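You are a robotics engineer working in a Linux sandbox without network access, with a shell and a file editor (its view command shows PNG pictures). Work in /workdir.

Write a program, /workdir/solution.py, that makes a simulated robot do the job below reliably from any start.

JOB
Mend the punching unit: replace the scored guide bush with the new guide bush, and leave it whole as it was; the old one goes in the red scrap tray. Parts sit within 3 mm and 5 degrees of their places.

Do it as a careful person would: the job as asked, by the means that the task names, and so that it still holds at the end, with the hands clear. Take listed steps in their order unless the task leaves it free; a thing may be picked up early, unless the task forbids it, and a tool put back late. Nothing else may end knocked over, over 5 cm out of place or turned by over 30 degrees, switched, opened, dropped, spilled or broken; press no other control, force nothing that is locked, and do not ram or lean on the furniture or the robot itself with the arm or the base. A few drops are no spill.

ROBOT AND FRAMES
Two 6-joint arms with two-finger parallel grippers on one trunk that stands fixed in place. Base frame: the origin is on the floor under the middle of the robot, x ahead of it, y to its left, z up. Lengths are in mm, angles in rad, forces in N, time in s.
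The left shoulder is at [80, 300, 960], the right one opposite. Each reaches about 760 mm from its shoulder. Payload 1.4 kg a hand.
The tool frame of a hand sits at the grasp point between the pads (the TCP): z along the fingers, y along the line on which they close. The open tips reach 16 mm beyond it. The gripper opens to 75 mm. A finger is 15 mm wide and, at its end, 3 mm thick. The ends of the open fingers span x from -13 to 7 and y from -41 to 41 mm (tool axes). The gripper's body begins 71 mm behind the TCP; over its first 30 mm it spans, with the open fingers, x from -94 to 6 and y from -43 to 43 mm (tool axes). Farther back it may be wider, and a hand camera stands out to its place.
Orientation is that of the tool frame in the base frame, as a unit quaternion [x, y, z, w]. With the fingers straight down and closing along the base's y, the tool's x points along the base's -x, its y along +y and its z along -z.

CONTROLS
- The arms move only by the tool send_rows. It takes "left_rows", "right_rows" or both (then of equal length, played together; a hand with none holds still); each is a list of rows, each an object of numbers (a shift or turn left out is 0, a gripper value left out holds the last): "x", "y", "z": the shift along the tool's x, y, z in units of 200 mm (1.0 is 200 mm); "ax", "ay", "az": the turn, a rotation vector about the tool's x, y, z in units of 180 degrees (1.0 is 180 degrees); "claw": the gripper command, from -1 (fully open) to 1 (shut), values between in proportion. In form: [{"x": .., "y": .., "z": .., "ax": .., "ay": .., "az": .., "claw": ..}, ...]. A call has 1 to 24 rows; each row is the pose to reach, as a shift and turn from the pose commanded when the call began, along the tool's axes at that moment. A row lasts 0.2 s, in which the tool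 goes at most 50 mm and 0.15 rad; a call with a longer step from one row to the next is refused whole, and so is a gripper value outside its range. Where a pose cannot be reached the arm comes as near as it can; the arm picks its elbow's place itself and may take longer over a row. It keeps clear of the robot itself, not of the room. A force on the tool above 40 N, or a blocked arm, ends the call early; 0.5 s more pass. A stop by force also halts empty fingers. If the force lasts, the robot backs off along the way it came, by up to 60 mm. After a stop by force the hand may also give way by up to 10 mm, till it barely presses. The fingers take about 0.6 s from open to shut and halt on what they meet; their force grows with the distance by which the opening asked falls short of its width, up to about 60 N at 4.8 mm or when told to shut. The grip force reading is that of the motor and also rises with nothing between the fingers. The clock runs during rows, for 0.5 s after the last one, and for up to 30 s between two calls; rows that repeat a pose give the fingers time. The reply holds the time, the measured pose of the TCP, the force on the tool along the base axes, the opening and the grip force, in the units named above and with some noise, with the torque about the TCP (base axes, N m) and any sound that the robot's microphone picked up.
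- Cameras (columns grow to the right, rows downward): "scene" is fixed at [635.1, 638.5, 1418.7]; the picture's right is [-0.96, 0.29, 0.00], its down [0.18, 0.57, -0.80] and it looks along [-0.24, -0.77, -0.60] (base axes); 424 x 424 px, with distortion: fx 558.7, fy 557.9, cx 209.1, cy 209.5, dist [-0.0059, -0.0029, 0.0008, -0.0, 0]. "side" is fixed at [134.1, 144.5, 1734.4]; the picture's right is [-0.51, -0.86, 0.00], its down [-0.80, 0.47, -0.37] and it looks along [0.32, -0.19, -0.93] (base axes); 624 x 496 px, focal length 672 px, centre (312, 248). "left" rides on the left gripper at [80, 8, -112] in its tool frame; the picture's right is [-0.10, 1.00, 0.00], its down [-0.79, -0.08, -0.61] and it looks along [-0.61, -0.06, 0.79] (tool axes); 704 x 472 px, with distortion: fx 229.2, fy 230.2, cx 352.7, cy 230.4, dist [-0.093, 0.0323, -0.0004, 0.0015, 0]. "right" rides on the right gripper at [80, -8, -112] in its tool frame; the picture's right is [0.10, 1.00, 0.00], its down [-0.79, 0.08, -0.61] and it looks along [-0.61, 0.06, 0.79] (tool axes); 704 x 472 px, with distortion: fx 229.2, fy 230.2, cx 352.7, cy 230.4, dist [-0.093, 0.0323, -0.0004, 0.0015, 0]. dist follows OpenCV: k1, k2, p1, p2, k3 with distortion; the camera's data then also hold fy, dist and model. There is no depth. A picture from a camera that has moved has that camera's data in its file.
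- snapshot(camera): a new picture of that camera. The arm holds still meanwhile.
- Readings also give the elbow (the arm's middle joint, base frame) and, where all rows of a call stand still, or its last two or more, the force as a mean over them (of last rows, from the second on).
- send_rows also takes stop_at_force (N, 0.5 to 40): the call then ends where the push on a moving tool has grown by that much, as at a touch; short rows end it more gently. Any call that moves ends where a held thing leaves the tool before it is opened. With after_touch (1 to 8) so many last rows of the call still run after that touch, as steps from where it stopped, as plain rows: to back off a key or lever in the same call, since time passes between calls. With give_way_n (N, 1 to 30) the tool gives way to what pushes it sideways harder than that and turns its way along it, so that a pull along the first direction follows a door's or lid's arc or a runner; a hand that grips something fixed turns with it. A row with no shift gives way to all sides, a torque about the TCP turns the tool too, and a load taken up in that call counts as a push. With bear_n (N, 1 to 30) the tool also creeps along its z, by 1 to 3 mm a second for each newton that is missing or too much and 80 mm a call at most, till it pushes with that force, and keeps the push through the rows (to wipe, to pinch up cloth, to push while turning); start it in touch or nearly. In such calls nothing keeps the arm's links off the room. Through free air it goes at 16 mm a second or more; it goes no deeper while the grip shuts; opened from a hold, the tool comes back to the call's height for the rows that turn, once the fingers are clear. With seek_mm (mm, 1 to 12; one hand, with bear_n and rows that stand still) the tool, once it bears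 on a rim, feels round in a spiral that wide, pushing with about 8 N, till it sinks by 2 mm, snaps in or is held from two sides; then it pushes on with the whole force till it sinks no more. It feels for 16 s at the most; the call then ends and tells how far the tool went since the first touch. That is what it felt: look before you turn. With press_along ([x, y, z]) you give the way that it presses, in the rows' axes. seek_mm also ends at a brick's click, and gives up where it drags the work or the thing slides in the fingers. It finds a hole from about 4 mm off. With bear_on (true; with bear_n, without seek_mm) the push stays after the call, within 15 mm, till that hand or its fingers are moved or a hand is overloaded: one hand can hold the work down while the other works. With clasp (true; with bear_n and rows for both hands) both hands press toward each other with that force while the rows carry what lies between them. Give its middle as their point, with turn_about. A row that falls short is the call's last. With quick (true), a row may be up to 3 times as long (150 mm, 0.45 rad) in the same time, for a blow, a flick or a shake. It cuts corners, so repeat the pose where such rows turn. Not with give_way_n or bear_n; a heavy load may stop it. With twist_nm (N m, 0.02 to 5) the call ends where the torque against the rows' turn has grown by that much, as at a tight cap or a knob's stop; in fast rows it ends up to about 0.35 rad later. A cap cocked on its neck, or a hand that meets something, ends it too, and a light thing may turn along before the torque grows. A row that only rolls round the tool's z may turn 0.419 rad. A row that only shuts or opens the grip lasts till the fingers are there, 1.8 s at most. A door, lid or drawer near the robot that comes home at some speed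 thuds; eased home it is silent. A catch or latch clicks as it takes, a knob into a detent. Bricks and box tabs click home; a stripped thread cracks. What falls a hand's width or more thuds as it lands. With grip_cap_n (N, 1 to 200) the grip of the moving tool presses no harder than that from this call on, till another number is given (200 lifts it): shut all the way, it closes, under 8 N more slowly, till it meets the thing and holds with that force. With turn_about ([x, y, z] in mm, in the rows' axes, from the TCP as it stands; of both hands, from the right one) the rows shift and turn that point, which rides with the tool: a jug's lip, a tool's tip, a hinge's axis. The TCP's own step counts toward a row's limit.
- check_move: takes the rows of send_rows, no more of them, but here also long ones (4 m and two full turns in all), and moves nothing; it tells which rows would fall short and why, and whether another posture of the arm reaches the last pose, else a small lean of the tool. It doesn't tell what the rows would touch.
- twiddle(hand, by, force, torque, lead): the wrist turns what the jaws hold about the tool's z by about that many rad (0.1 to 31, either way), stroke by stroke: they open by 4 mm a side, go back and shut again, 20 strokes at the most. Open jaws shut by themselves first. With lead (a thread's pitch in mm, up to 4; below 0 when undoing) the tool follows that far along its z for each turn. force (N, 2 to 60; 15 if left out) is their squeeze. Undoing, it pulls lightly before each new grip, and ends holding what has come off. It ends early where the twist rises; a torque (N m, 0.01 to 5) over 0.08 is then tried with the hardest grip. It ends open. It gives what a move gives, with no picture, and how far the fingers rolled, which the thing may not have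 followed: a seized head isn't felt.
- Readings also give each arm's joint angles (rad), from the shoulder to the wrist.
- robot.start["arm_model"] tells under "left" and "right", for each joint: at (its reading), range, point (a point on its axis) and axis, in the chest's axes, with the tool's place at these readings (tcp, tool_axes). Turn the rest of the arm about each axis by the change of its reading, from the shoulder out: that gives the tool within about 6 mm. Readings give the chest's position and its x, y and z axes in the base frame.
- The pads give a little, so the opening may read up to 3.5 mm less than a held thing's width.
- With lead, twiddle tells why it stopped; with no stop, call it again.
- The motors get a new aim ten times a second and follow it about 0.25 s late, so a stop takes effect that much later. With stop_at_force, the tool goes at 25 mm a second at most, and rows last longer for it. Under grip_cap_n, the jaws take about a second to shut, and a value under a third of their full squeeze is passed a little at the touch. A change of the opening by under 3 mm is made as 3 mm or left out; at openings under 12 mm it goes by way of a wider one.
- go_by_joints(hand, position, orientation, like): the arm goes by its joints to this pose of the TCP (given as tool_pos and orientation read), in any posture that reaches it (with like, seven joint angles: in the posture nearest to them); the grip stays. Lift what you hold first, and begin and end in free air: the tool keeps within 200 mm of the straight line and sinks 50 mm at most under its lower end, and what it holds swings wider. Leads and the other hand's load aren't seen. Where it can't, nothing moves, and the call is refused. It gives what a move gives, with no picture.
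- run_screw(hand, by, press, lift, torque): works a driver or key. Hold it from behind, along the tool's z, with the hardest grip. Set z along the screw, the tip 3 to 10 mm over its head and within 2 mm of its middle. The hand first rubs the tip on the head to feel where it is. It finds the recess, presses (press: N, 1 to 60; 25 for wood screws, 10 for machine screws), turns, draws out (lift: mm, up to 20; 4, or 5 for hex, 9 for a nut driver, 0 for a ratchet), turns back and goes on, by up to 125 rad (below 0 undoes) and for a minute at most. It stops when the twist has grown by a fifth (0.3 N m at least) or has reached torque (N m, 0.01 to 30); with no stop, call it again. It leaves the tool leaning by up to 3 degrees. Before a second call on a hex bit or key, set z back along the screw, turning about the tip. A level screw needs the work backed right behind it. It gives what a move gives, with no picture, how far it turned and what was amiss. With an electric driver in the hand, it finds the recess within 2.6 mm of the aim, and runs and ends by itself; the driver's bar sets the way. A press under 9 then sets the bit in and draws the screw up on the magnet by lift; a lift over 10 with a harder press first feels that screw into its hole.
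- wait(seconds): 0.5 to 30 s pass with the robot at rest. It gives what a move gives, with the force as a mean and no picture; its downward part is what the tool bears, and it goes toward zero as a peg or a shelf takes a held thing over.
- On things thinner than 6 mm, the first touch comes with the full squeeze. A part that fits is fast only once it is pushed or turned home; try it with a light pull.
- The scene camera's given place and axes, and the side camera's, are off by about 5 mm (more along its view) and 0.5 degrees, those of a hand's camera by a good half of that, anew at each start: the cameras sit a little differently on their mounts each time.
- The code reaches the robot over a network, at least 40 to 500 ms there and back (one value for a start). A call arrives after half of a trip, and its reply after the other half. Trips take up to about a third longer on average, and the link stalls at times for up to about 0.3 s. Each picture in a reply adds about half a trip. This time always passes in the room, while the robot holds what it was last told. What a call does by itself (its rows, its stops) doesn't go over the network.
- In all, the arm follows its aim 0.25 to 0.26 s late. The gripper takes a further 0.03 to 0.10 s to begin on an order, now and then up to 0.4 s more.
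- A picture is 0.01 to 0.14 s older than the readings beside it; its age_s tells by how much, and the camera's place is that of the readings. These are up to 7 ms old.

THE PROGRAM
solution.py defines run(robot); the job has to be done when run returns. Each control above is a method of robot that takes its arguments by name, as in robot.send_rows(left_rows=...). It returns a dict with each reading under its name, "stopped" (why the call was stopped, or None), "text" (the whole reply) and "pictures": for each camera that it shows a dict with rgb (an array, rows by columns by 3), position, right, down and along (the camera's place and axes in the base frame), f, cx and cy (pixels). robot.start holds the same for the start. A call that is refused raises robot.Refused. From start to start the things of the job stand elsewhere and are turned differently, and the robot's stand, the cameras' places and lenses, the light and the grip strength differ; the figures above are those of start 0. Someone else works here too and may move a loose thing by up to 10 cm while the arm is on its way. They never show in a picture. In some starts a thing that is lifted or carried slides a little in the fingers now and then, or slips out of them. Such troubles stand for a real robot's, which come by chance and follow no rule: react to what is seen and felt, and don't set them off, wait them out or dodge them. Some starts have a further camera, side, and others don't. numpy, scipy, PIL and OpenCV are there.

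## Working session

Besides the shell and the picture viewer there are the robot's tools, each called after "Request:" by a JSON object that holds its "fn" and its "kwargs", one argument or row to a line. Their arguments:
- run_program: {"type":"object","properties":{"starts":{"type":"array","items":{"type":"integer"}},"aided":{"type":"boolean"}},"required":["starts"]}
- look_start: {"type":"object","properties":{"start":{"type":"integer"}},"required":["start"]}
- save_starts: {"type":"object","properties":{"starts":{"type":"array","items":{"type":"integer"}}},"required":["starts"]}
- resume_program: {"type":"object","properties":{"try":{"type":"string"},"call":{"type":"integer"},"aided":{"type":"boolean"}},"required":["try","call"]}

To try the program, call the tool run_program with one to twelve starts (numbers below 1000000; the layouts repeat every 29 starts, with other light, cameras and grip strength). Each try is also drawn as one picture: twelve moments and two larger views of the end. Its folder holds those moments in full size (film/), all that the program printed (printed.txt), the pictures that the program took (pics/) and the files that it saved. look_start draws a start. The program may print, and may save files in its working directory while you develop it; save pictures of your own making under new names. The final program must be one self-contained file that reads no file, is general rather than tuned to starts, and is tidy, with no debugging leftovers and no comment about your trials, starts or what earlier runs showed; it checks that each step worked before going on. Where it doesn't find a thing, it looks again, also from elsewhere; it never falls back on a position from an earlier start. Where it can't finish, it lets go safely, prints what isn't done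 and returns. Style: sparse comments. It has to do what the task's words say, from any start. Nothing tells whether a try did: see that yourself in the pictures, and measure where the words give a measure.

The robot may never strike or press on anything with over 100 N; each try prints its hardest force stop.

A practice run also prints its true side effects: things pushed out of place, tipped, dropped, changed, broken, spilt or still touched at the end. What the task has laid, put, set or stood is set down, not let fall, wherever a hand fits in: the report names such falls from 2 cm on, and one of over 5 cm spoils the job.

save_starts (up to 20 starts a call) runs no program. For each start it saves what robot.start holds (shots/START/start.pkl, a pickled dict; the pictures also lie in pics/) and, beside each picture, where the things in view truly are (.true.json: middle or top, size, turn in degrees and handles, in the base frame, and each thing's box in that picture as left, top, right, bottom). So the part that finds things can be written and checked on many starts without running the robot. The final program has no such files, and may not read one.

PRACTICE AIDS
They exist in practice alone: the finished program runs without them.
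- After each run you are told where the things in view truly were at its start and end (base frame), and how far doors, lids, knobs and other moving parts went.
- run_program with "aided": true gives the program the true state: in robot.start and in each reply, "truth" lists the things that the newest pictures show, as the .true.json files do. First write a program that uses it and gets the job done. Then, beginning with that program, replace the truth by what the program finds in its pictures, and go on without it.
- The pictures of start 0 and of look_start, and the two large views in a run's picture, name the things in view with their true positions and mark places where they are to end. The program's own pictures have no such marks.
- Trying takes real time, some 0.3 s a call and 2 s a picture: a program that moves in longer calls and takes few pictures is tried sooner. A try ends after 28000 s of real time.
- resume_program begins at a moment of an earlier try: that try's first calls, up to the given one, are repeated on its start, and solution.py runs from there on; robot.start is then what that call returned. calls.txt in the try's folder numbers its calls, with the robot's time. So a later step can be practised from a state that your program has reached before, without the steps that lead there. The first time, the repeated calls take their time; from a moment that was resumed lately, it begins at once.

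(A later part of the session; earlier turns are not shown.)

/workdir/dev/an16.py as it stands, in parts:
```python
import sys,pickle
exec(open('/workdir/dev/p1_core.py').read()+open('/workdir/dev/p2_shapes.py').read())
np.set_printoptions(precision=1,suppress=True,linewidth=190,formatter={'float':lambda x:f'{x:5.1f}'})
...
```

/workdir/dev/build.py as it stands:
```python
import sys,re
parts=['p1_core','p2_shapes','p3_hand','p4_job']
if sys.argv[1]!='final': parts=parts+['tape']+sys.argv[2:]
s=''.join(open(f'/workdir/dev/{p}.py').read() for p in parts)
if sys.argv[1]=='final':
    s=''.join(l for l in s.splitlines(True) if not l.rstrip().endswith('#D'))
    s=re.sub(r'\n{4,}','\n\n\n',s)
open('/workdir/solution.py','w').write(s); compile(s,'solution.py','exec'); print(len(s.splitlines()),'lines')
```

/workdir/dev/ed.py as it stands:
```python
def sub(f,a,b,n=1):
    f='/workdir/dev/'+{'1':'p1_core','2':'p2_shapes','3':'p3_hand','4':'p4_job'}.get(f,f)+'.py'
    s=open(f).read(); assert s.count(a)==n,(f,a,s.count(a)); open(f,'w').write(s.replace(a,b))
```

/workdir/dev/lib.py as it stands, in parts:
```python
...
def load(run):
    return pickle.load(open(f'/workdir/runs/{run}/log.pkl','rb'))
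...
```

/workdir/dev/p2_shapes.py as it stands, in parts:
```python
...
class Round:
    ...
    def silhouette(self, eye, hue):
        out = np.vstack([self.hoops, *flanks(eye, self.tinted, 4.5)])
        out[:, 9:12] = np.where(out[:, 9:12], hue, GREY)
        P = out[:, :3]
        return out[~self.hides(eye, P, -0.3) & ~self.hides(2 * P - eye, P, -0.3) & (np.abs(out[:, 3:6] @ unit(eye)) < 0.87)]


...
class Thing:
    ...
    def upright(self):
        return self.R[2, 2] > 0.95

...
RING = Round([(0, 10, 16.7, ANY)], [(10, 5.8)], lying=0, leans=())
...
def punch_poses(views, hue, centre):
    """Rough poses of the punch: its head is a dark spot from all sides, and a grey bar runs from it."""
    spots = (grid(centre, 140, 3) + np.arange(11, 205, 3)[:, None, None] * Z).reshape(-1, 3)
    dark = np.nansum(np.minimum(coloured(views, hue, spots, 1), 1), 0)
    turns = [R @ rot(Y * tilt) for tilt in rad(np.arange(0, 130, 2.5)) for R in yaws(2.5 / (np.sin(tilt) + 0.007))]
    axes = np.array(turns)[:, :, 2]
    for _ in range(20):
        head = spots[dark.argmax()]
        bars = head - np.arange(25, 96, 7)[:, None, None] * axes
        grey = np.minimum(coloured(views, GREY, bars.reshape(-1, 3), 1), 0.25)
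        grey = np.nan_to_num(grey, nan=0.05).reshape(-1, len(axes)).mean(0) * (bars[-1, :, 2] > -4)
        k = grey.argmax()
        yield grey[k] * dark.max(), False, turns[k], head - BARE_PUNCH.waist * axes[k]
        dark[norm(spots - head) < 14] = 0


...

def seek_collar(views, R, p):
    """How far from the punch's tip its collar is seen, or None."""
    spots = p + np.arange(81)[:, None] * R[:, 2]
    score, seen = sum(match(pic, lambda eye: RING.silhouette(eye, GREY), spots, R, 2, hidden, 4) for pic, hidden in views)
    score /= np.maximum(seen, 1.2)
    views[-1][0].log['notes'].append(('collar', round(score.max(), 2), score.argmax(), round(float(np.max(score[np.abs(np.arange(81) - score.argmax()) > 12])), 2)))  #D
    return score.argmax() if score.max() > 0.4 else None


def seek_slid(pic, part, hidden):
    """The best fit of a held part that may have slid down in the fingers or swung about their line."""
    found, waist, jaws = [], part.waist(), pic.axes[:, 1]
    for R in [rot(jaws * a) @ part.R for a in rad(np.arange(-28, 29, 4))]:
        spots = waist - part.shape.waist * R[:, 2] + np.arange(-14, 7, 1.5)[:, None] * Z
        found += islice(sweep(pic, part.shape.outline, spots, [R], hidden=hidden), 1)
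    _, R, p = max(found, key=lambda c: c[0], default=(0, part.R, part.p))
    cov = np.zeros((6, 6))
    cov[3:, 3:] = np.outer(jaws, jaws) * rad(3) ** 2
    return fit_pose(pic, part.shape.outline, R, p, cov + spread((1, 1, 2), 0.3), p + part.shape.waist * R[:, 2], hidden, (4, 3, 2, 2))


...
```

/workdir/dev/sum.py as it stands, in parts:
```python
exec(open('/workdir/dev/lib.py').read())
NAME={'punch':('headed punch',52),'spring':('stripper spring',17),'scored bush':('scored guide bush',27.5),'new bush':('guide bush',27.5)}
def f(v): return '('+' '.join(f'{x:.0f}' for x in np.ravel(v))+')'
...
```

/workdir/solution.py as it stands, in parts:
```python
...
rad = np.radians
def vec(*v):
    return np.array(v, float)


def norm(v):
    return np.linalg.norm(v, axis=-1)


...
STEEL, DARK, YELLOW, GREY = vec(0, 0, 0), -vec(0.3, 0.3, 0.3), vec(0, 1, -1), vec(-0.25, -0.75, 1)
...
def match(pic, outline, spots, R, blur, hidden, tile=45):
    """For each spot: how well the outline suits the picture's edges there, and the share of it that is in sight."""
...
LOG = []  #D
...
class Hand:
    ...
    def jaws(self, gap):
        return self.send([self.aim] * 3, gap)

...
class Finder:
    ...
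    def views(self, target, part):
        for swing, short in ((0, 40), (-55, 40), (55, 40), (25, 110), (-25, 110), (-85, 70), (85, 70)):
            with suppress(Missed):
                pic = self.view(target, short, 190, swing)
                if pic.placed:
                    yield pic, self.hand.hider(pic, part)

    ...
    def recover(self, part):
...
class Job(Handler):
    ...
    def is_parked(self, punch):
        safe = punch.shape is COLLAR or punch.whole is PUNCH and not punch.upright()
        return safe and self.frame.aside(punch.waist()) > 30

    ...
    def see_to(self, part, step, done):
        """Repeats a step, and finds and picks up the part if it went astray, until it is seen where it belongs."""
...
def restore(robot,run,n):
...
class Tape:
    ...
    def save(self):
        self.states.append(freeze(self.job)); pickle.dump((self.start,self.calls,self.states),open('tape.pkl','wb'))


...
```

View /tmp/v.png

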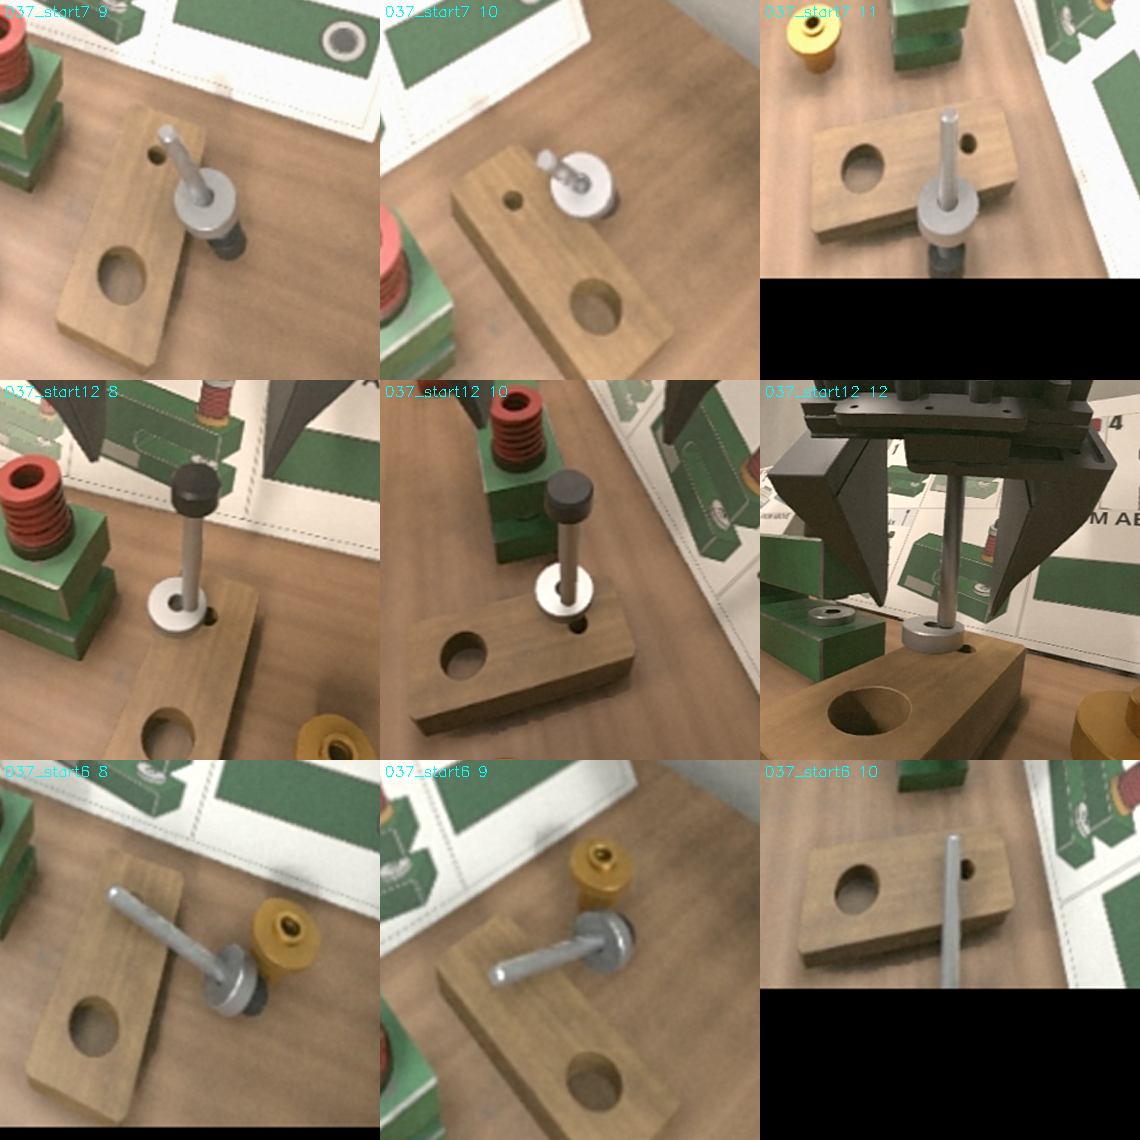

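```bash
cd /workdir && cat > /tmp/e5.py <<'EOF'
exec(open('/workdir/dev/ed.py').read())
sub('2','rad(np.arange(0, 130, 2.5))','rad(np.arange(0, 181, 2.5))')
s=open('/workdir/dev/p2_shapes.py').read()
a=s.index('def seek_collar('); b=s.index('def seek_slid(')
s=s[:a]+'''def seek_collar(views, R, p):
    """How far from the punch's tip its collar is seen, or None if that is not on the punch."""
    offsets = np.arange(-12, 81)
    spots = p + offsets[:, None] * R[:, 2]
    score, seen = sum(match(pic, lambda eye: RING.silhouette(eye, GREY), spots, R, 2, hidden, 4) for pic, hidden in views)
    score /= np.maximum(seen, 1.2)
    offset = int(offsets[score.argmax()])
    views[-1][0].log['notes'].append(('collar', round(score.max(), 2), offset))  #D
    return max(offset, 1) if score.max() > 0.48 and offset > -6 else None


'''+s[b:]
open('/workdir/dev/p2_shapes.py','w').write(s)
EOF
python3 /tmp/e5.py; cat > dev/mkr.py <<'EOF'
# usage: mkr.py tail RUN:call ...   -> dev/xr.py, built into solution.py
exec(open('/workdir/dev/lib.py').read())
import os
tab={}
for a in sys.argv[2:]:
    run,n=a.split(':'); calls=[l for l in load(run) if l[0] in('send','look')]
    if n=='d':
        k=0
        for l in load(run):
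            k+=l[0] in('send','look')
            if l[0]=='drop' and l[1]=='punch': break
        n=k+(run[:3]<'037' and run[:3]=='035')+(run[:3]>='037')
    n=int(n); l=calls[n-1]; assert l[0]=='send'
    tab[tuple(l[2]['right_tool_pos']+l[2]['left_tool_pos'])]=(run,n); print(run,n)
open('/workdir/dev/xr.py','w').write(f'''

TAB={tab}
def run(robot):
    robot = Tape(robot); here = vec(*robot.start['right_tool_pos'], *robot.start['left_tool_pos'])
    job = restore(robot, *TAB[min(TAB, key=lambda k: norm(vec(*k) - here))]); job.hand.held = job.hand.held if job.hand.gap > 5 else None
    try:
{open('/workdir/dev/'+sys.argv[1]).read()}
        print('OK')
    except Trouble as t:
        print('Trouble', t)
    finally:
        pickle.dump(LOG, open('log.pkl', 'wb')); robot.save()
''')
os.system('python3 /workdir/dev/build.py dev xr')
EOF
cat > dev/t_punch.txt <<'EOF'
        job.hand.jaws(55); job.recover(job.punch)
        if not job.is_parked(job.punch): job.see_to(job.punch, job.park_punch, job.is_parked)
        if not job.punch.upright(): job.see_to(job.punch, job.refit_punch, is_home)
EOF
python3 dev/mkr.py t_punch.txt 035_start7:d 035_start12:d 035_start13:d 035_start6:d 035_start20:d 037_start12:d 037_start7:d 037_start6:d 034_start14:d
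```

```text
1809 lines
035_start7 27
035_start12 25
035_start13 25
035_start6 24
035_start20 26
037_start12 25
037_start7 26
037_start6 25
034_start14 24
```

Request:
{"fn": "resume_program", "kwargs": {
  "try": "035_start13",
  "call": 25,
  "aided": true
}}

```text
start 13: the program ran to its end; ended at 600 s after 156 calls; force stops 2, the hardest at 40 N; side effects: none; picture: runs/038_start13/film.png
truly, at the start (base frame, mm): guide bush middle [460.0, -297.0, 767.0], turned 131.0 degrees; stripper spring middle [483.0, -122.0, 849.0], turned -90.0 degrees; spring collar middle [483.0, -122.0, 871.0], turned -90.0 degrees; headed punch middle [483.0, -122.0, 838.0], turned -90.0 degrees; scored guide bush middle [483.0, -122.0, 811.0], turned -90.0 degrees; red scrap tray top [473.0, 100.0, 744.0], turned -90.0 degrees; tool block middle [463.0, -215.0, 755.0], turned -90.0 degrees; punching unit frame middle [483.0, -66.0, 781.0], turned -90.0 degrees; scrap tray middle [473.0, 100.0, 754.0], turned -90.0 degrees; green plug gauge middle [449.0, 253.0, 773.0], turned -90.0 degrees; blue plug gauge middle [425.0, 297.0, 773.0], turned -90.0 degrees; red plug gauge middle [497.0, 253.0, 773.0], turned -90.0 degrees; leaflet middle [660.0, -195.0, 873.0], turned -85.0 degrees; white plug gauge middle [473.0, 297.0, 773.0], turned -90.0 degrees; gauge block middle [473.0, 275.0, 751.0], turned -90.0 degrees; yellow plug gauge middle [521.0, 297.0, 773.0], turned -90.0 degrees
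truly, at the end (base frame, mm): guide bush middle [460.0, -297.0, 767.0], turned 131.0 degrees; stripper spring middle [483.0, -122.0, 849.0], turned -89.0 degrees; spring collar middle [483.0, -173.0, 745.0], turned -107.0 degrees; headed punch middle [520.0, -92.0, 748.0], turned 176.0 degrees; scored guide bush middle [483.0, -122.0, 811.0], turned -90.0 degrees; red scrap tray top [473.0, 100.0, 744.0], turned -90.0 degrees; tool block middle [463.0, -216.0, 755.0], turned -90.0 degrees; punching unit frame middle [483.0, -67.0, 781.0], turned -90.0 degrees; leaflet middle [674.0, -198.0, 873.0], turned -84.0 degrees; blue plug gauge middle [425.0, 297.0, 773.0], turned -90.0 degrees; green plug gauge middle [449.0, 253.0, 773.0], turned -90.0 degrees; white plug gauge middle [473.0, 297.0, 773.0], turned -90.0 degrees; scrap tray middle [473.0, 100.0, 754.0], turned -90.0 degrees; red plug gauge middle [497.0, 253.0, 773.0], turned -90.0 degrees; gauge block middle [473.0, 275.0, 751.0], turned -90.0 degrees; yellow plug gauge middle [521.0, 297.0, 773.0], turned -90.0 degrees
Trouble the punch lies where it can't be gripped
```

Request:
{"fn": "resume_program", "kwargs": {
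  "try": "035_start7",
  "call": 27,
  "aided": true
}}

```text
start 7: the program ran to its end; ended at 450 s after 245 calls; force stops 0; side effects: pu punch is still touched; picture: runs/039_start7/film.png
truly, at the start (base frame, mm): guide bush middle [403.0, -129.0, 767.0], turned 112.0 degrees; stripper spring middle [483.0, -122.0, 849.0], turned -90.0 degrees; spring collar middle [483.0, -122.0, 871.0], turned -90.0 degrees; headed punch middle [483.0, -122.0, 838.0], turned -90.0 degrees; scored guide bush middle [483.0, -122.0, 811.0], turned -90.0 degrees; red scrap tray top [473.0, 100.0, 744.0], turned -90.0 degrees; tool block middle [463.0, -215.0, 755.0], turned -90.0 degrees; punching unit frame middle [483.0, -66.0, 781.0], turned -90.0 degrees; scrap tray middle [473.0, 100.0, 754.0], turned -90.0 degrees; green plug gauge middle [449.0, 253.0, 773.0], turned -90.0 degrees; blue plug gauge middle [425.0, 297.0, 773.0], turned -90.0 degrees; red plug gauge middle [497.0, 253.0, 773.0], turned -90.0 degrees; white plug gauge middle [473.0, 297.0, 773.0], turned -90.0 degrees; gauge block middle [473.0, 275.0, 751.0], turned -90.0 degrees; leaflet middle [662.0, -140.0, 873.0], turned -89.0 degrees; yellow plug gauge middle [521.0, 297.0, 773.0], turned -90.0 degrees
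truly, at the end (base frame, mm): guide bush middle [392.0, -10.0, 767.0], turned 126.0 degrees; stripper spring middle [483.0, -122.0, 849.0], turned -90.0 degrees; spring collar middle [486.0, -172.0, 745.0], turned -96.0 degrees; headed punch middle [482.0, -175.0, 812.0], turned -61.0 degrees; scored guide bush middle [483.0, -122.0, 811.0], turned -90.0 degrees; red scrap tray top [473.0, 100.0, 744.0], turned -90.0 degrees; tool block middle [463.0, -215.0, 755.0], turned -90.0 degrees; punching unit frame middle [483.0, -66.0, 781.0], turned -90.0 degrees; leaflet middle [662.0, -140.0, 873.0], turned -89.0 degrees; scrap tray middle [473.0, 100.0, 754.0], turned -90.0 degrees; blue plug gauge middle [425.0, 297.0, 773.0], turned -90.0 degrees; green plug gauge middle [449.0, 253.0, 773.0], turned -90.0 degrees; white plug gauge middle [473.0, 297.0, 773.0], turned -90.0 degrees; red plug gauge middle [497.0, 253.0, 773.0], turned -90.0 degrees; gauge block middle [473.0, 275.0, 751.0], turned -90.0 degrees; yellow plug gauge middle [521.0, 297.0, 773.0], turned -90.0 degrees
Trouble the punch would not go into its collar
```

Request:
{"fn": "resume_program", "kwargs": {
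  "try": "035_start6",
  "call": 24,
  "aided": true
}}

```text
start 6: the program ran to its end; ended at 764 s after 344 calls; force stops 0; side effects: none; picture: runs/040_start6/film.png
truly, at the start (base frame, mm): guide bush middle [502.0, -300.0, 767.0], turned -93.0 degrees; stripper spring middle [483.0, -122.0, 849.0], turned -90.0 degrees; spring collar middle [483.0, -122.0, 871.0], turned -90.0 degrees; headed punch middle [483.0, -122.0, 838.0], turned -90.0 degrees; scored guide bush middle [483.0, -122.0, 811.0], turned -90.0 degrees; red scrap tray top [473.0, 100.0, 744.0], turned -90.0 degrees; tool block middle [463.0, -215.0, 755.0], turned -90.0 degrees; punching unit frame middle [483.0, -66.0, 781.0], turned -90.0 degrees; scrap tray middle [473.0, 100.0, 754.0], turned -90.0 degrees; green plug gauge middle [449.0, 253.0, 773.0], turned -90.0 degrees; blue plug gauge middle [425.0, 297.0, 773.0], turned -90.0 degrees; red plug gauge middle [497.0, 253.0, 773.0], turned -90.0 degrees; white plug gauge middle [473.0, 297.0, 773.0], turned -90.0 degrees; gauge block middle [473.0, 275.0, 751.0], turned -90.0 degrees; yellow plug gauge middle [521.0, 297.0, 773.0], turned -90.0 degrees; leaflet middle [654.0, -194.0, 873.0], turned -92.0 degrees
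truly, at the end (base frame, mm): guide bush middle [495.0, -334.0, 755.0], turned -60.0 degrees; stripper spring middle [483.0, -122.0, 849.0], turned -90.0 degrees; spring collar middle [480.0, -36.0, 827.0], turned 13.0 degrees; headed punch middle [399.0, -32.0, 748.0], turned 123.0 degrees; scored guide bush middle [483.0, -122.0, 811.0], turned -90.0 degrees; red scrap tray top [473.0, 100.0, 744.0], turned -90.0 degrees; punching unit frame middle [483.0, -66.0, 781.0], turned -90.0 degrees; leaflet middle [654.0, -194.0, 873.0], turned -92.0 degrees; tool block middle [463.0, -211.0, 755.0], turned -92.0 degrees; scrap tray middle [473.0, 100.0, 754.0], turned -90.0 degrees; blue plug gauge middle [425.0, 297.0, 773.0], turned -90.0 degrees; green plug gauge middle [449.0, 253.0, 773.0], turned -90.0 degrees; white plug gauge middle [473.0, 297.0, 773.0], turned -90.0 degrees; red plug gauge middle [497.0, 253.0, 773.0], turned -90.0 degrees; gauge block middle [473.0, 275.0, 751.0], turned -90.0 degrees; yellow plug gauge middle [521.0, 297.0, 773.0], turned -90.0 degrees
Trouble the punch lies where it can't be gripped
```

```bash
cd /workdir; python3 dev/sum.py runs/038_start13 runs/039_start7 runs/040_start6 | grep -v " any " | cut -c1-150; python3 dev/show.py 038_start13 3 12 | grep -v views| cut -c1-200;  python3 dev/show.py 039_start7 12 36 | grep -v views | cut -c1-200
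```

```text
== 038_start13 Trouble the punch lies where it can't be gripped | 
  3 unplaced views 0.42
  found punch (6 -44 50) t14 err (-0 0 -2) T 11
  STOP stopped in row 5 (right hand): the arm was blocked; the commanded pose
  STOP stopped in row 4 (right hand): the arm was blocked; the commanded pose
 13 c60 the arm was stopped on its way
  28 unplaced views 0.00
  33 unplaced views 0.00
  34 unplaced views 0.00
  36 unplaced views 0.00
  37 unplaced views 0.00
  STOP stopped in row 11 (right hand): the force on the tool passed its limit
  STOP stopped in row 11 (right hand): the force on the tool passed its limit
   found punch (-2.6 -54.1 -0.2) (0.2 0.2 1.0) 95.85
   plan punch (23.3 80.4 38.0)
5 c31 grasp 0.87/101 tcp(7.1 -36.9 152.7) g43.9 seek 0.56 0.84 151 (-0.8 -55.1 -0.2)
6 c33 close_in 0.92/65 tcp(6.1 -45.2 120.5) g43.9 seek 0.58 0.82 148 (-0.5 -54.1 -0.2)
7 c38 close_in 0.98/56 tcp(9.0 -44.1 105.7) g43.9 seek 0.57 0.8 142 (-0.2 -53.6 -0.2)
   miss punch 0 (3.2 -0.0 -0.8)
8 c40 close_in 0.95/75 tcp(9.6 -41.8 119.7) g43.9 seek 0.55 0.78 141 (-0.4 -54.0 -0.2)
9 c46 close_in 0.98/60 tcp(8.1 -40.6 105.4) g43.9 seek 0.59 0.82 146 (-0.4 -53.3 -0.2)
   miss punch 1 (0.3 -0.9 -0.6)
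10 c48 grasp 0.99/72 tcp(7.9 -40.4 105.4) g21.1 
11 c50 lift 0.81/102 tcp(0.6 -64.6 129.5) g21.1 part(0.3 -54.0 23.2) tilt(1.2 0.2) err(2.0 -2.2 103.2) T0 held 0.57 94 (-3.0 -0.9 0.0) (-0.2 0.9 0.0)|slid 0.58 96 (-3.2 -5.6 -0.0) (-2.9 1.0 0.0)
12 c45 close_in 0.98/297 tcp(-7.0 -62.7 123.1) g44.0 seek 0.56 0.8 144 (2.7 -44.9 -0.3)
13 c51 close_in 0.98/308 tcp(-9.0 -63.2 107.4) g44.0 seek 0.62 0.78 142 (3.3 -44.7 -0.3)
   miss punch 0 (6.1 0.7 -0.3)
14 c53 close_in 0.98/298 tcp(-6.3 -59.3 121.8) g44.0 seek 0.64 0.87 155 (3.3 -44.9 -0.3)
15 c60 close_in 0.98/298 tcp(-7.0 -59.3 108.6) g44.0 seek 0.63 0.76 137 (3.5 -44.8 -0.3)
   miss punch 1 (2.3 -1.7 -1.4)
16 c62 close_in 0.97/291 tcp(-3.5 -58.5 121.9) g44.0 seek 0.6 0.78 140 (3.1 -44.9 -0.3)
17 c69 close_in 0.99/300 tcp(-6.1 -60.9 108.0) g44.0 seek 0.65 0.79 143 (3.3 -44.8 -0.3)
   miss punch 2 (2.2 0.2 -0.8)
18 c71 close_in 0.97/299 tcp(-2.1 -60.0 122.9) g44.0 seek 0.63 0.85 152 (3.3 -44.9 -0.3)
19 c77 close_in 0.99/302 tcp(-5.5 -59.8 108.9) g44.0 seek 0.64 0.84 152 (3.4 -44.7 -0.3)
   miss punch 3 (1.3 -0.4 -1.7)
20 c79 grasp 0.99/292 tcp(-5.1 -59.4 108.3) g20.6 
21 c81 lift 0.97/311 tcp(-0.8 -54.5 133.9) g20.6 part(2.9 -51.5 24.0) tilt(0.4 -0.1) err(0.6 -1.1 104.0) T0 held 0.84 143 (-0.9 4.0 0.0) (2.0 0.7 -0.0)|slid 0.8 133 (2.4 5.9 1.6) (3.6 -2.0 0.0)
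22 c84 bring 0.77/240 tcp(2.4 -49.6 210.3) g20.6 part(0.3 -42.5 100.4) tilt(0.8 0.3) err(-1.4 8.4 180.4) T0 held 0.94 161 (0.2 -0.2 0.0) (1.3 1.6 -0.0)|seek 0.92 0.85 63 (2.4 -49.2 -0.0)
23 c89 thread 0.81/207 tcp(-1.6 -57.4 124.7) g20.6 part(-1.3 -51.0 14.8) tilt(-0.3 0.6) err(-4.7 0.3 94.8) T0 held 0.93 150 (0.1 -0.4 0.0) (1.1 1.5 -0.0)|seek 0.29 0.96 27 (2.5 -49.3 -0.0)
24 c98 thread 0.84/218 tcp(-1.2 -55.1 124.5) g20.6 part(-1.2 -47.8 14.7) tilt(-0.1 -0.1) err(-4.3 2.5 94.7) T0 held 0.9 151 (0.1 -0.8 0.0) (0.7 1.4 0.0)|seek 0.31 0.93 26 (2.5 -49.3 -0.0)
25 c107 thread 0.81/207 tcp(-1.6 -57.6 122.3) g20.6 part(-2.0 -51.1 12.6) tilt(0.2 -0.2) err(-4.7 -0.8 92.6) T0 held 0.93 149 (0.2 -0.0 0.0) (0.7 1.2 0.0)|seek 0.31 0.96 25 (2.5 -49.3 -0.0)
26 c116 thread 0.84/218 tcp(0.2 -56.3 123.2) g20.6 part(0.4 -49.5 13.5) tilt(0.1 -0.3) err(-2.5 0.6 93.5) T0 held 0.95 153 (0.2 -1.0 0.0) (-0.0 1.2 0.0)|seek 0.29 0.96 25 (2.6 -49.2 -0.0)
27 c125 bring 0.77/208 tcp(-0.8 -55.0 155.1) g20.6 part(-1.1 -50.3 45.4) tilt(0.4 0.2) err(-3.5 0.6 125.4) T0 held 0.93 158 (-0.4 -1.3 0.1) (-0.6 1.4 -0.0)|seek 0.6 0.94 50 (2.7 -49.1 -0.0)
28 c130 thread 0.81/209 tcp(-0.4 -53.6 124.0) g20.6 part(-0.4 -49.9 14.3) tilt(0.0 0.1) err(-3.3 0.8 94.3) T0 held 0.93 153 (0.4 0.6 0.1) (-0.3 1.1 -0.0)|seek 0.32 0.97 29 (2.6 -49.2 -0.0)
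29 c139 thread 0.81/207 tcp(-2.2 -53.8 124.0) g20.6 part(-1.9 -50.0 14.4) tilt(0.1 0.4) err(-4.8 1.1 94.4) T0 held 0.91 150 (0.1 0.0 0.0) (-0.2 1.1 -0.0)|seek 0.33 0.94 29 (2.5 -49.4 -0.0)
30 c148 thread 0.83/212 tcp(-3.7 -53.7 121.4) g20.6 part(-3.6 -50.1 11.8) tilt(0.2 0.5) err(-6.3 1.1 91.8) T0 held 0.95 153 (0.0 -0.2 0.0) (-0.3 1.1 -0.0)|seek 0.36 0.97 28 (2.4 -49.5 -0.0)
31 c157 thread 0.83/211 tcp(-1.8 -53.8 121.6) g20.6 part(-1.7 -49.8 12.1) tilt(0.2 0.2) err(-4.4 1.0 92.1) T0 held 0.93 152 (0.1 0.0 0.0) (-0.3 1.0 -0.0)|seek 0.33 0.97 30 (2.6 -49.1 -0.0)
32 c166 bring 0.75/205 tcp(-1.5 -53.1 153.2) g20.6 part(-2.1 -49.3 43.7) tilt(0.6 0.3) err(-4.2 1.7 123.7) T0 held 0.92 158 (-0.3 -1.1 0.1) (-0.8 1.1 0.0)|seek 0.58 0.92 48 (2.7 -49.1 -0.0)
33 c171 thread 0.80/203 tcp(-2.4 -53.1 123.3) g20.6 part(-2.9 -50.3 13.9) tilt(0.5 0.3) err(-5.2 0.6 93.9) T0 held 0.95 156 (0.2 0.4 0.1) (-0.5 1.0 -0.0)|seek 0.34 0.97 30 (2.6 -49.4 -0.0)
34 c180 thread 0.82/210 tcp(-2.5 -52.6 120.8) g20.6 part(-2.3 -48.9 11.5) tilt(0.2 0.0) err(-5.0 1.7 91.5) T0 held 0.91 148 (0.0 -0.1 0.0) (-0.6 1.0 0.0)|seek 0.33 0.96 27 (2.6 -49.4 -0.0)
35 c189 thread 0.82/210 tcp(-3.5 -53.0 123.5) g20.6 part(-3.6 -49.6 14.2) tilt(0.3 0.1) err(-6.1 1.1 94.2) T0 held 0.93 153 (0.2 0.1 0.0) (-0.6 0.9 0.0)|seek 0.34 0.97 28 (2.6 -49.6 -0.0)Traceback (most recent call last):
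  File "/workdir/dev/sum.py", line 20, in <module>
    n,h=NAME[l[1]]; c=l[2]+h*l[3]
        ~~~~^^^^^^
KeyError: 'collar'
```

```bash
cd /workdir && sed -i "s/^NAME={'punch':('headed punch',52),/NAME={'collar':('spring collar',5),'punch':('headed punch',52),/" dev/sum.py; python3 dev/show.py 039_start7 23 26 s | cut -c1-130; python3 dev/show.py 038_start13 11 16 s | cut -c1-170; python3 dev/sum.py runs/040_start6 | grep -v " any " | cut -c1-150
```

```text
23 c89 thread 0.81/207 tcp(-1.6 -57.4 124.7) g20.6 part(-1.3 -51.0 14.8) tilt(-0.3 0.6) err(-4.7 0.3 94.8) T0 held 0.93 150 (0.1 -
      c90 n1 t250 tcp(-0.9 -57.2 120.6) lag(-21.2 -9.2 2.1) F(0.4 1.2 0.4) Mz-0.03 g20.6  
      c91 n1 t251 tcp(1.0 -55.8 120.5) lag(-14.8 -7.2 8.1) F(0.2 0.3 -0.4) Mz-0.04 g20.6  
      c92 n1 t252 tcp(0.1 -56.1 118.3) lag(-14.7 -7.1 8.7) F(3.3 -0.2 0.2) Mz-0.08 g20.6  
      c93 n1 t253 tcp(-0.5 -55.6 117.3) lag(-15.2 -6.5 9.7) F(0.7 1.1 2.2) Mz-0.03 g20.6  
      c94 n2 t255 tcp(-0.3 -55.4 116.9) lag(-14.9 -6.2 14.4) F(0.3 -0.2 4.5) Mz-0.06 g20.6  
      c95 n5 t256 tcp(2.2 -55.1 131.6) lag(-17.1 -7.0 -8.5) F(1.2 0.7 -3.2) Mz-0.05 g20.6  
      c96 n2 t258 tcp(-0.2 -54.1 126.3) lag(-15.8 -6.9 0.6) F(1.8 1.0 -0.5) Mz0.04 g20.6  
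      c97 n1 t259 tcp(-0.8 -53.9 124.6) lag(-15.7 -5.9 4.4) F(0.1 0.0 0.3) Mz0.03 g20.6  
24 c98 thread 0.84/218 tcp(-1.2 -55.1 124.5) g20.6 part(-1.2 -47.8 14.7) tilt(-0.1 -0.1) err(-4.3 2.5 94.7) T0 held 0.9 151 (0.1 -
      c99 n1 t261 tcp(-1.5 -54.8 121.9) lag(-15.6 -6.9 6.6) F(-1.1 -0.8 -0.8) Mz0.02 g20.6  
      c100 n1 t262 tcp(-1.8 -54.5 119.6) lag(-15.5 -5.8 8.7) F(-2.8 -1.5 1.0) Mz0.02 g20.6  
      c101 n1 t263 tcp(-1.2 -55.2 118.8) lag(-15.5 -5.7 9.7) F(-0.5 -0.6 0.5) Mz0.0 g20.6  
      c102 n1 t264 tcp(-0.5 -55.3 116.8) lag(-14.8 -5.8 9.7) F(1.1 -0.7 0.7) Mz0.0 g20.6  
      c103 n2 t266 tcp(-0.4 -55.0 116.4) lag(-14.5 -5.5 14.4) F(0.8 0.0 5.5) Mz-0.01 g20.6  
      c104 n5 t268 tcp(1.6 -54.9 131.2) lag(-17.3 -6.4 -8.3) F(4.2 0.2 -2.9) Mz0.05 g20.6  
      c105 n2 t269 tcp(-1.0 -57.1 123.1) lag(-18.1 -4.1 0.9) F(1.7 0.5 0.2) Mz0.0 g20.6  
      c106 n1 t270 tcp(-0.5 -59.0 121.9) lag(-16.3 -5.7 5.4) F(-0.6 0.5 -0.6) Mz-0.05 g20.6  
25 c107 thread 0.81/207 tcp(-1.6 -57.6 122.3) g20.6 part(-2.0 -51.1 12.6) tilt(0.2 -0.2) err(-4.7 -0.8 92.6) T0 held 0.93 149 (0.2
      c108 n1 t273 tcp(-0.9 -57.8 121.1) lag(-15.2 -5.2 8.3) F(-1.5 -0.2 1.1) Mz-0.01 g20.6  
      c109 n1 t274 tcp(-1.3 -57.8 120.1) lag(-15.5 -5.6 9.3) F(-1.0 0.1 0.6) Mz-0.01 g20.6  
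      c110 n1 t275 tcp(-0.8 -57.8 117.3) lag(-15.8 -6.1 8.2) F(4.3 0.2 3.2) Mz0.02 g20.6  
      c111 n1 t276 tcp(-0.9 -57.6 116.9) lag(-15.9 -5.9 9.8) F(2.2 0.5 4.9) Mz-0.04 g20.6  
      c112 n2 t277 tcp(-0.7 -54.9 116.8) lag(-15.5 -3.0 14.7) F(4.1 -0.4 7.3) Mz0.02 g20.6  
      c113 n5 t279 tcp(0.8 -56.4 129.0) lag(-18.8 -5.6 -10.6) F(-0.3 0.6 -2.8) Mz-0.01 g20.6  
      c114 n2 t280 tcp(2.2 -55.0 127.2) lag(-14.8 -7.6 5.7) F(-2.4 -0.5 0.1) Mz0.02 g20.6  
      c115 n1 t282 tcp(-0.0 -54.7 123.2) lag(-14.1 -6.6 8.5) F(-1.8 -0.9 -0.6) Mz0.03 g20.6  
11 c50 lift 0.81/102 tcp(0.6 -64.6 129.5) g21.1 part(0.3 -54.0 23.2) tilt(1.2 0.2) err(2.0 -2.2 103.2) T0 held 0.57 94 (-3.0 -0.9 0.0) (-0.2 0.9 0.0)|slid 0.58 96 (-3.2 -
      c51 n10 t213 tcp(4.1 -64.4 212.7) lag(-5.8 -1.8 -19.8) F(2.2 0.0 -2.3) Mz-0.02 g20.8  
      c52 n11 t216 tcp(-14.6 -57.8 214.0) lag(-6.7 -3.1 -15.2) F(5.6 -0.6 -0.5) Mz0.1 g20.8  
12 c53 bring 0.92/248 tcp(-13.1 -67.4 205.1) g20.8 part(-5.2 -60.4 98.8) tilt(0.7 -0.3) err(-4.2 -9.3 178.8) T0 held 0.48 84 (-3.7 -0.7 0.1) (-0.3 0.5 0.0)|slid 0.51 90 (
      c54 n17 t221 tcp(-129.7 -97.0 290.9) lag(-3.0 -1.1 -4.3) F(-2.4 -1.3 -2.8) Mz0.06 g20.8  
13 c55 find 0.95/218 tcp(-129.4 -91.6 299.8) g20.8 part(-180.9 -110.9 208.2) tilt(32.2 12.2) err(-133.1 -41.3 271.1) T0 seek 0.8 0.57 76 (181.7 -258.5 -0.0)
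      c56 n24 t229 tcp(-73.6 -232.5 139.0) lag(-7.7 -3.1 -1.7) F(0.2 1.3 1.7) Mz-0.1 g20.8  
      c57 n24 t230 tcp(-69.7 -233.7 135.6) lag(-227.1 36.4 -10.5) F(0.3 0.2 -0.7) Mz-0.03 g20.8 stopped in row 5 (right hand): the arm was blocked; the commanded pose is 
      c58 n5 t232 tcp(-66.2 -233.5 182.3) lag(-3.9 0.5 -10.0) F(0.3 0.1 -4.0) Mz0.01 g20.8  
      c59 n24 t234 tcp(-52.9 -233.0 176.8) lag(-209.7 37.0 40.3) F(0.7 0.6 -0.1) Mz0.04 g20.8 stopped in row 4 (right hand): the arm was blocked; the commanded pose is no
      c60 n5 t236 tcp(-51.6 -233.6 218.5) lag(-2.8 -0.6 -12.2) F(0.6 0.3 -3.8) Mz0.01 g20.8  
   astray the arm was stopped on its way
      c61 n24 t241 tcp(-43.7 -12.4 222.9) lag(-5.5 -4.5 -6.8) F(-2.3 -2.1 -0.8) Mz0.08 g20.8  
      c62 n14 t245 tcp(-4.6 98.6 205.3) lag(-2.7 -4.0 -3.2) F(-2.6 -2.5 -1.2) Mz0.07 g20.8  
14 c63 lay 0.92/79 tcp(2.4 87.4 198.7) g20.8 part(3.6 87.0 91.8) tilt(4.4 3.4) err(10.1 143.6 171.4) T0 held 0.47 80 (-1.2 0.7 -0.0) (-0.0 0.1 -0.0)|slid 0.47 83 (-4.6 -1
      c64 n4 t247 tcp(-4.1 98.2 198.8) lag(-0.5 -6.9 -4.4) F(-0.9 -0.2 -1.0) Mz-0.02 g20.8  
15 c65 lay 0.95/80 tcp(-4.2 97.4 198.4) g20.8 part(-5.0 98.1 91.6) tilt(5.4 2.8) err(3.1 153.9 171.1) T0 
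      c66 n2 t249 tcp(-4.4 99.9 193.5) lag(1.3 -5.6 2.7) F(0.0 -0.3 0.4) Mz0.03 g20.8  
      c67 n3 t250 tcp(-5.8 98.6 187.9) lag(9.0 2.1 13.1) F(-3.7 -2.1 0.3) Mz-0.09 g20.8  
      c68 n3 t251 tcp(-5.9 99.0 187.8) lag(9.0 2.6 18.9) F(0.3 0.4 3.5) Mz-0.03 g20.8  
== 040_start6 Trouble the punch lies where it can't be gripped | 
  found punch (-27 -206 13) t82 err (1 6 1) T 82
  turn 641 at 84 sw/pitch 82 -21 -> (0 0 46) 0 61
  9 unplaced grasp 0.00
 9 c30 the hand was held off by something
  turn 616 at 84 sw/pitch 81 -21 -> (0 0 46) 15 61
  10 unplaced grasp 0.00
  11 unplaced close_in 0.00
  12 unplaced close_in 0.00
  13 unplaced close_in 0.00
 13 c45 the fingers did not get round the punch
  turn 705 at 84 sw/pitch 80 -21 -> (0 0 46) 30 61
  14 unplaced grasp 0.00
  15 unplaced close_in 0.00
  16 unplaced close_in 0.00
  17 unplaced close_in 0.00
  18 unplaced close_in 0.00
 18 c70 the fingers did not get round the punch
  turn 649 at 84 sw/pitch 80 -21 -> (0 0 46) 15 61
  19 unplaced grasp 0.00
  20 unplaced close_in 0.00
  21 unplaced close_in 0.00
  22 unplaced close_in 0.00
  23 unplaced close_in 0.00
 23 c95 the fingers did not get round the punch
  turn 341 at 84 sw/pitch 86 -21 -> (0 0 46) -30 61
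  24 unplaced grasp 0.00
  25 unplaced close_in 0.00
  26 unplaced close_in 0.00
  27 unplaced close_in 0.00
  28 unplaced close_in 0.00
 28 c120 the fingers did not get round the punch
  turn 136 at 84 sw/pitch 90 -27 -> (0 0 46) -15 55
  29 unplaced grasp 0.00
  30 unplaced close_in 0.00
  31 unplaced close_in 0.00
  32 unplaced close_in 0.00
  33 unplaced close_in 0.00
 33 c145 the fingers did not get round the punch
  turn 104 at 84 sw/pitch 95 -21 -> (0 0 46) 0 61
  34 unplaced grasp 0.00
  35 unplaced close_in 0.00
  36 unplaced close_in 0.00
  37 unplaced close_in 0.00
  38 unplaced close_in 0.00
 38 c170 the fingers did not get round the punch
  turn 125 at 84 sw/pitch 95 -21 -> (0 0 46) 15 61
  39 unplaced grasp 0.00
  40 unplaced close_in 0.00
  41 unplaced close_in 0.00
  42 unplaced close_in 0.00
  43 unplaced close_in 0.00
 43 c195 the fingers did not get round the punch
  turn 87 at 84 sw/pitch 97 -21 -> (0 0 46) 15 61
  44 unplaced grasp 0.00
  45 unplaced close_in 0.00
  46 unplaced close_in 0.00
  47 unplaced close_in 0.11
  48 unplaced close_in 0.00
  49 unplaced close_in 0.00
  50 unplaced close_in 0.00
 50 c231 the fingers did not get round the punch
  turn 102 at 84 sw/pitch 103 -21 -> (0 0 46) 15 61
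  51 unplaced grasp 0.00
  52 unplaced close_in 0.00
  53 unplaced close_in 0.00
  54 unplaced close_in 0.00
  55 unplaced close_in 0.00
  56 unplaced close_in 0.00
  57 unplaced close_in 0.00
  58 unplaced close_in 0.00
  59 unplaced close_in 0.38
  60 unplaced grasp 0.00
  STOP stopped in row 22 (right hand): the arm was blocked (forearm on someth
  STOP stopped in row 15 (right hand): the arm was blocked (hand on something
 60 c278 the arm was stopped on its way
  76 unplaced views 0.00
  found collar (-4 89 87) t0 err (-1 4 0) T 0
  found punch (-84 88 6) t83 err (0 -2 -2) T 86
```

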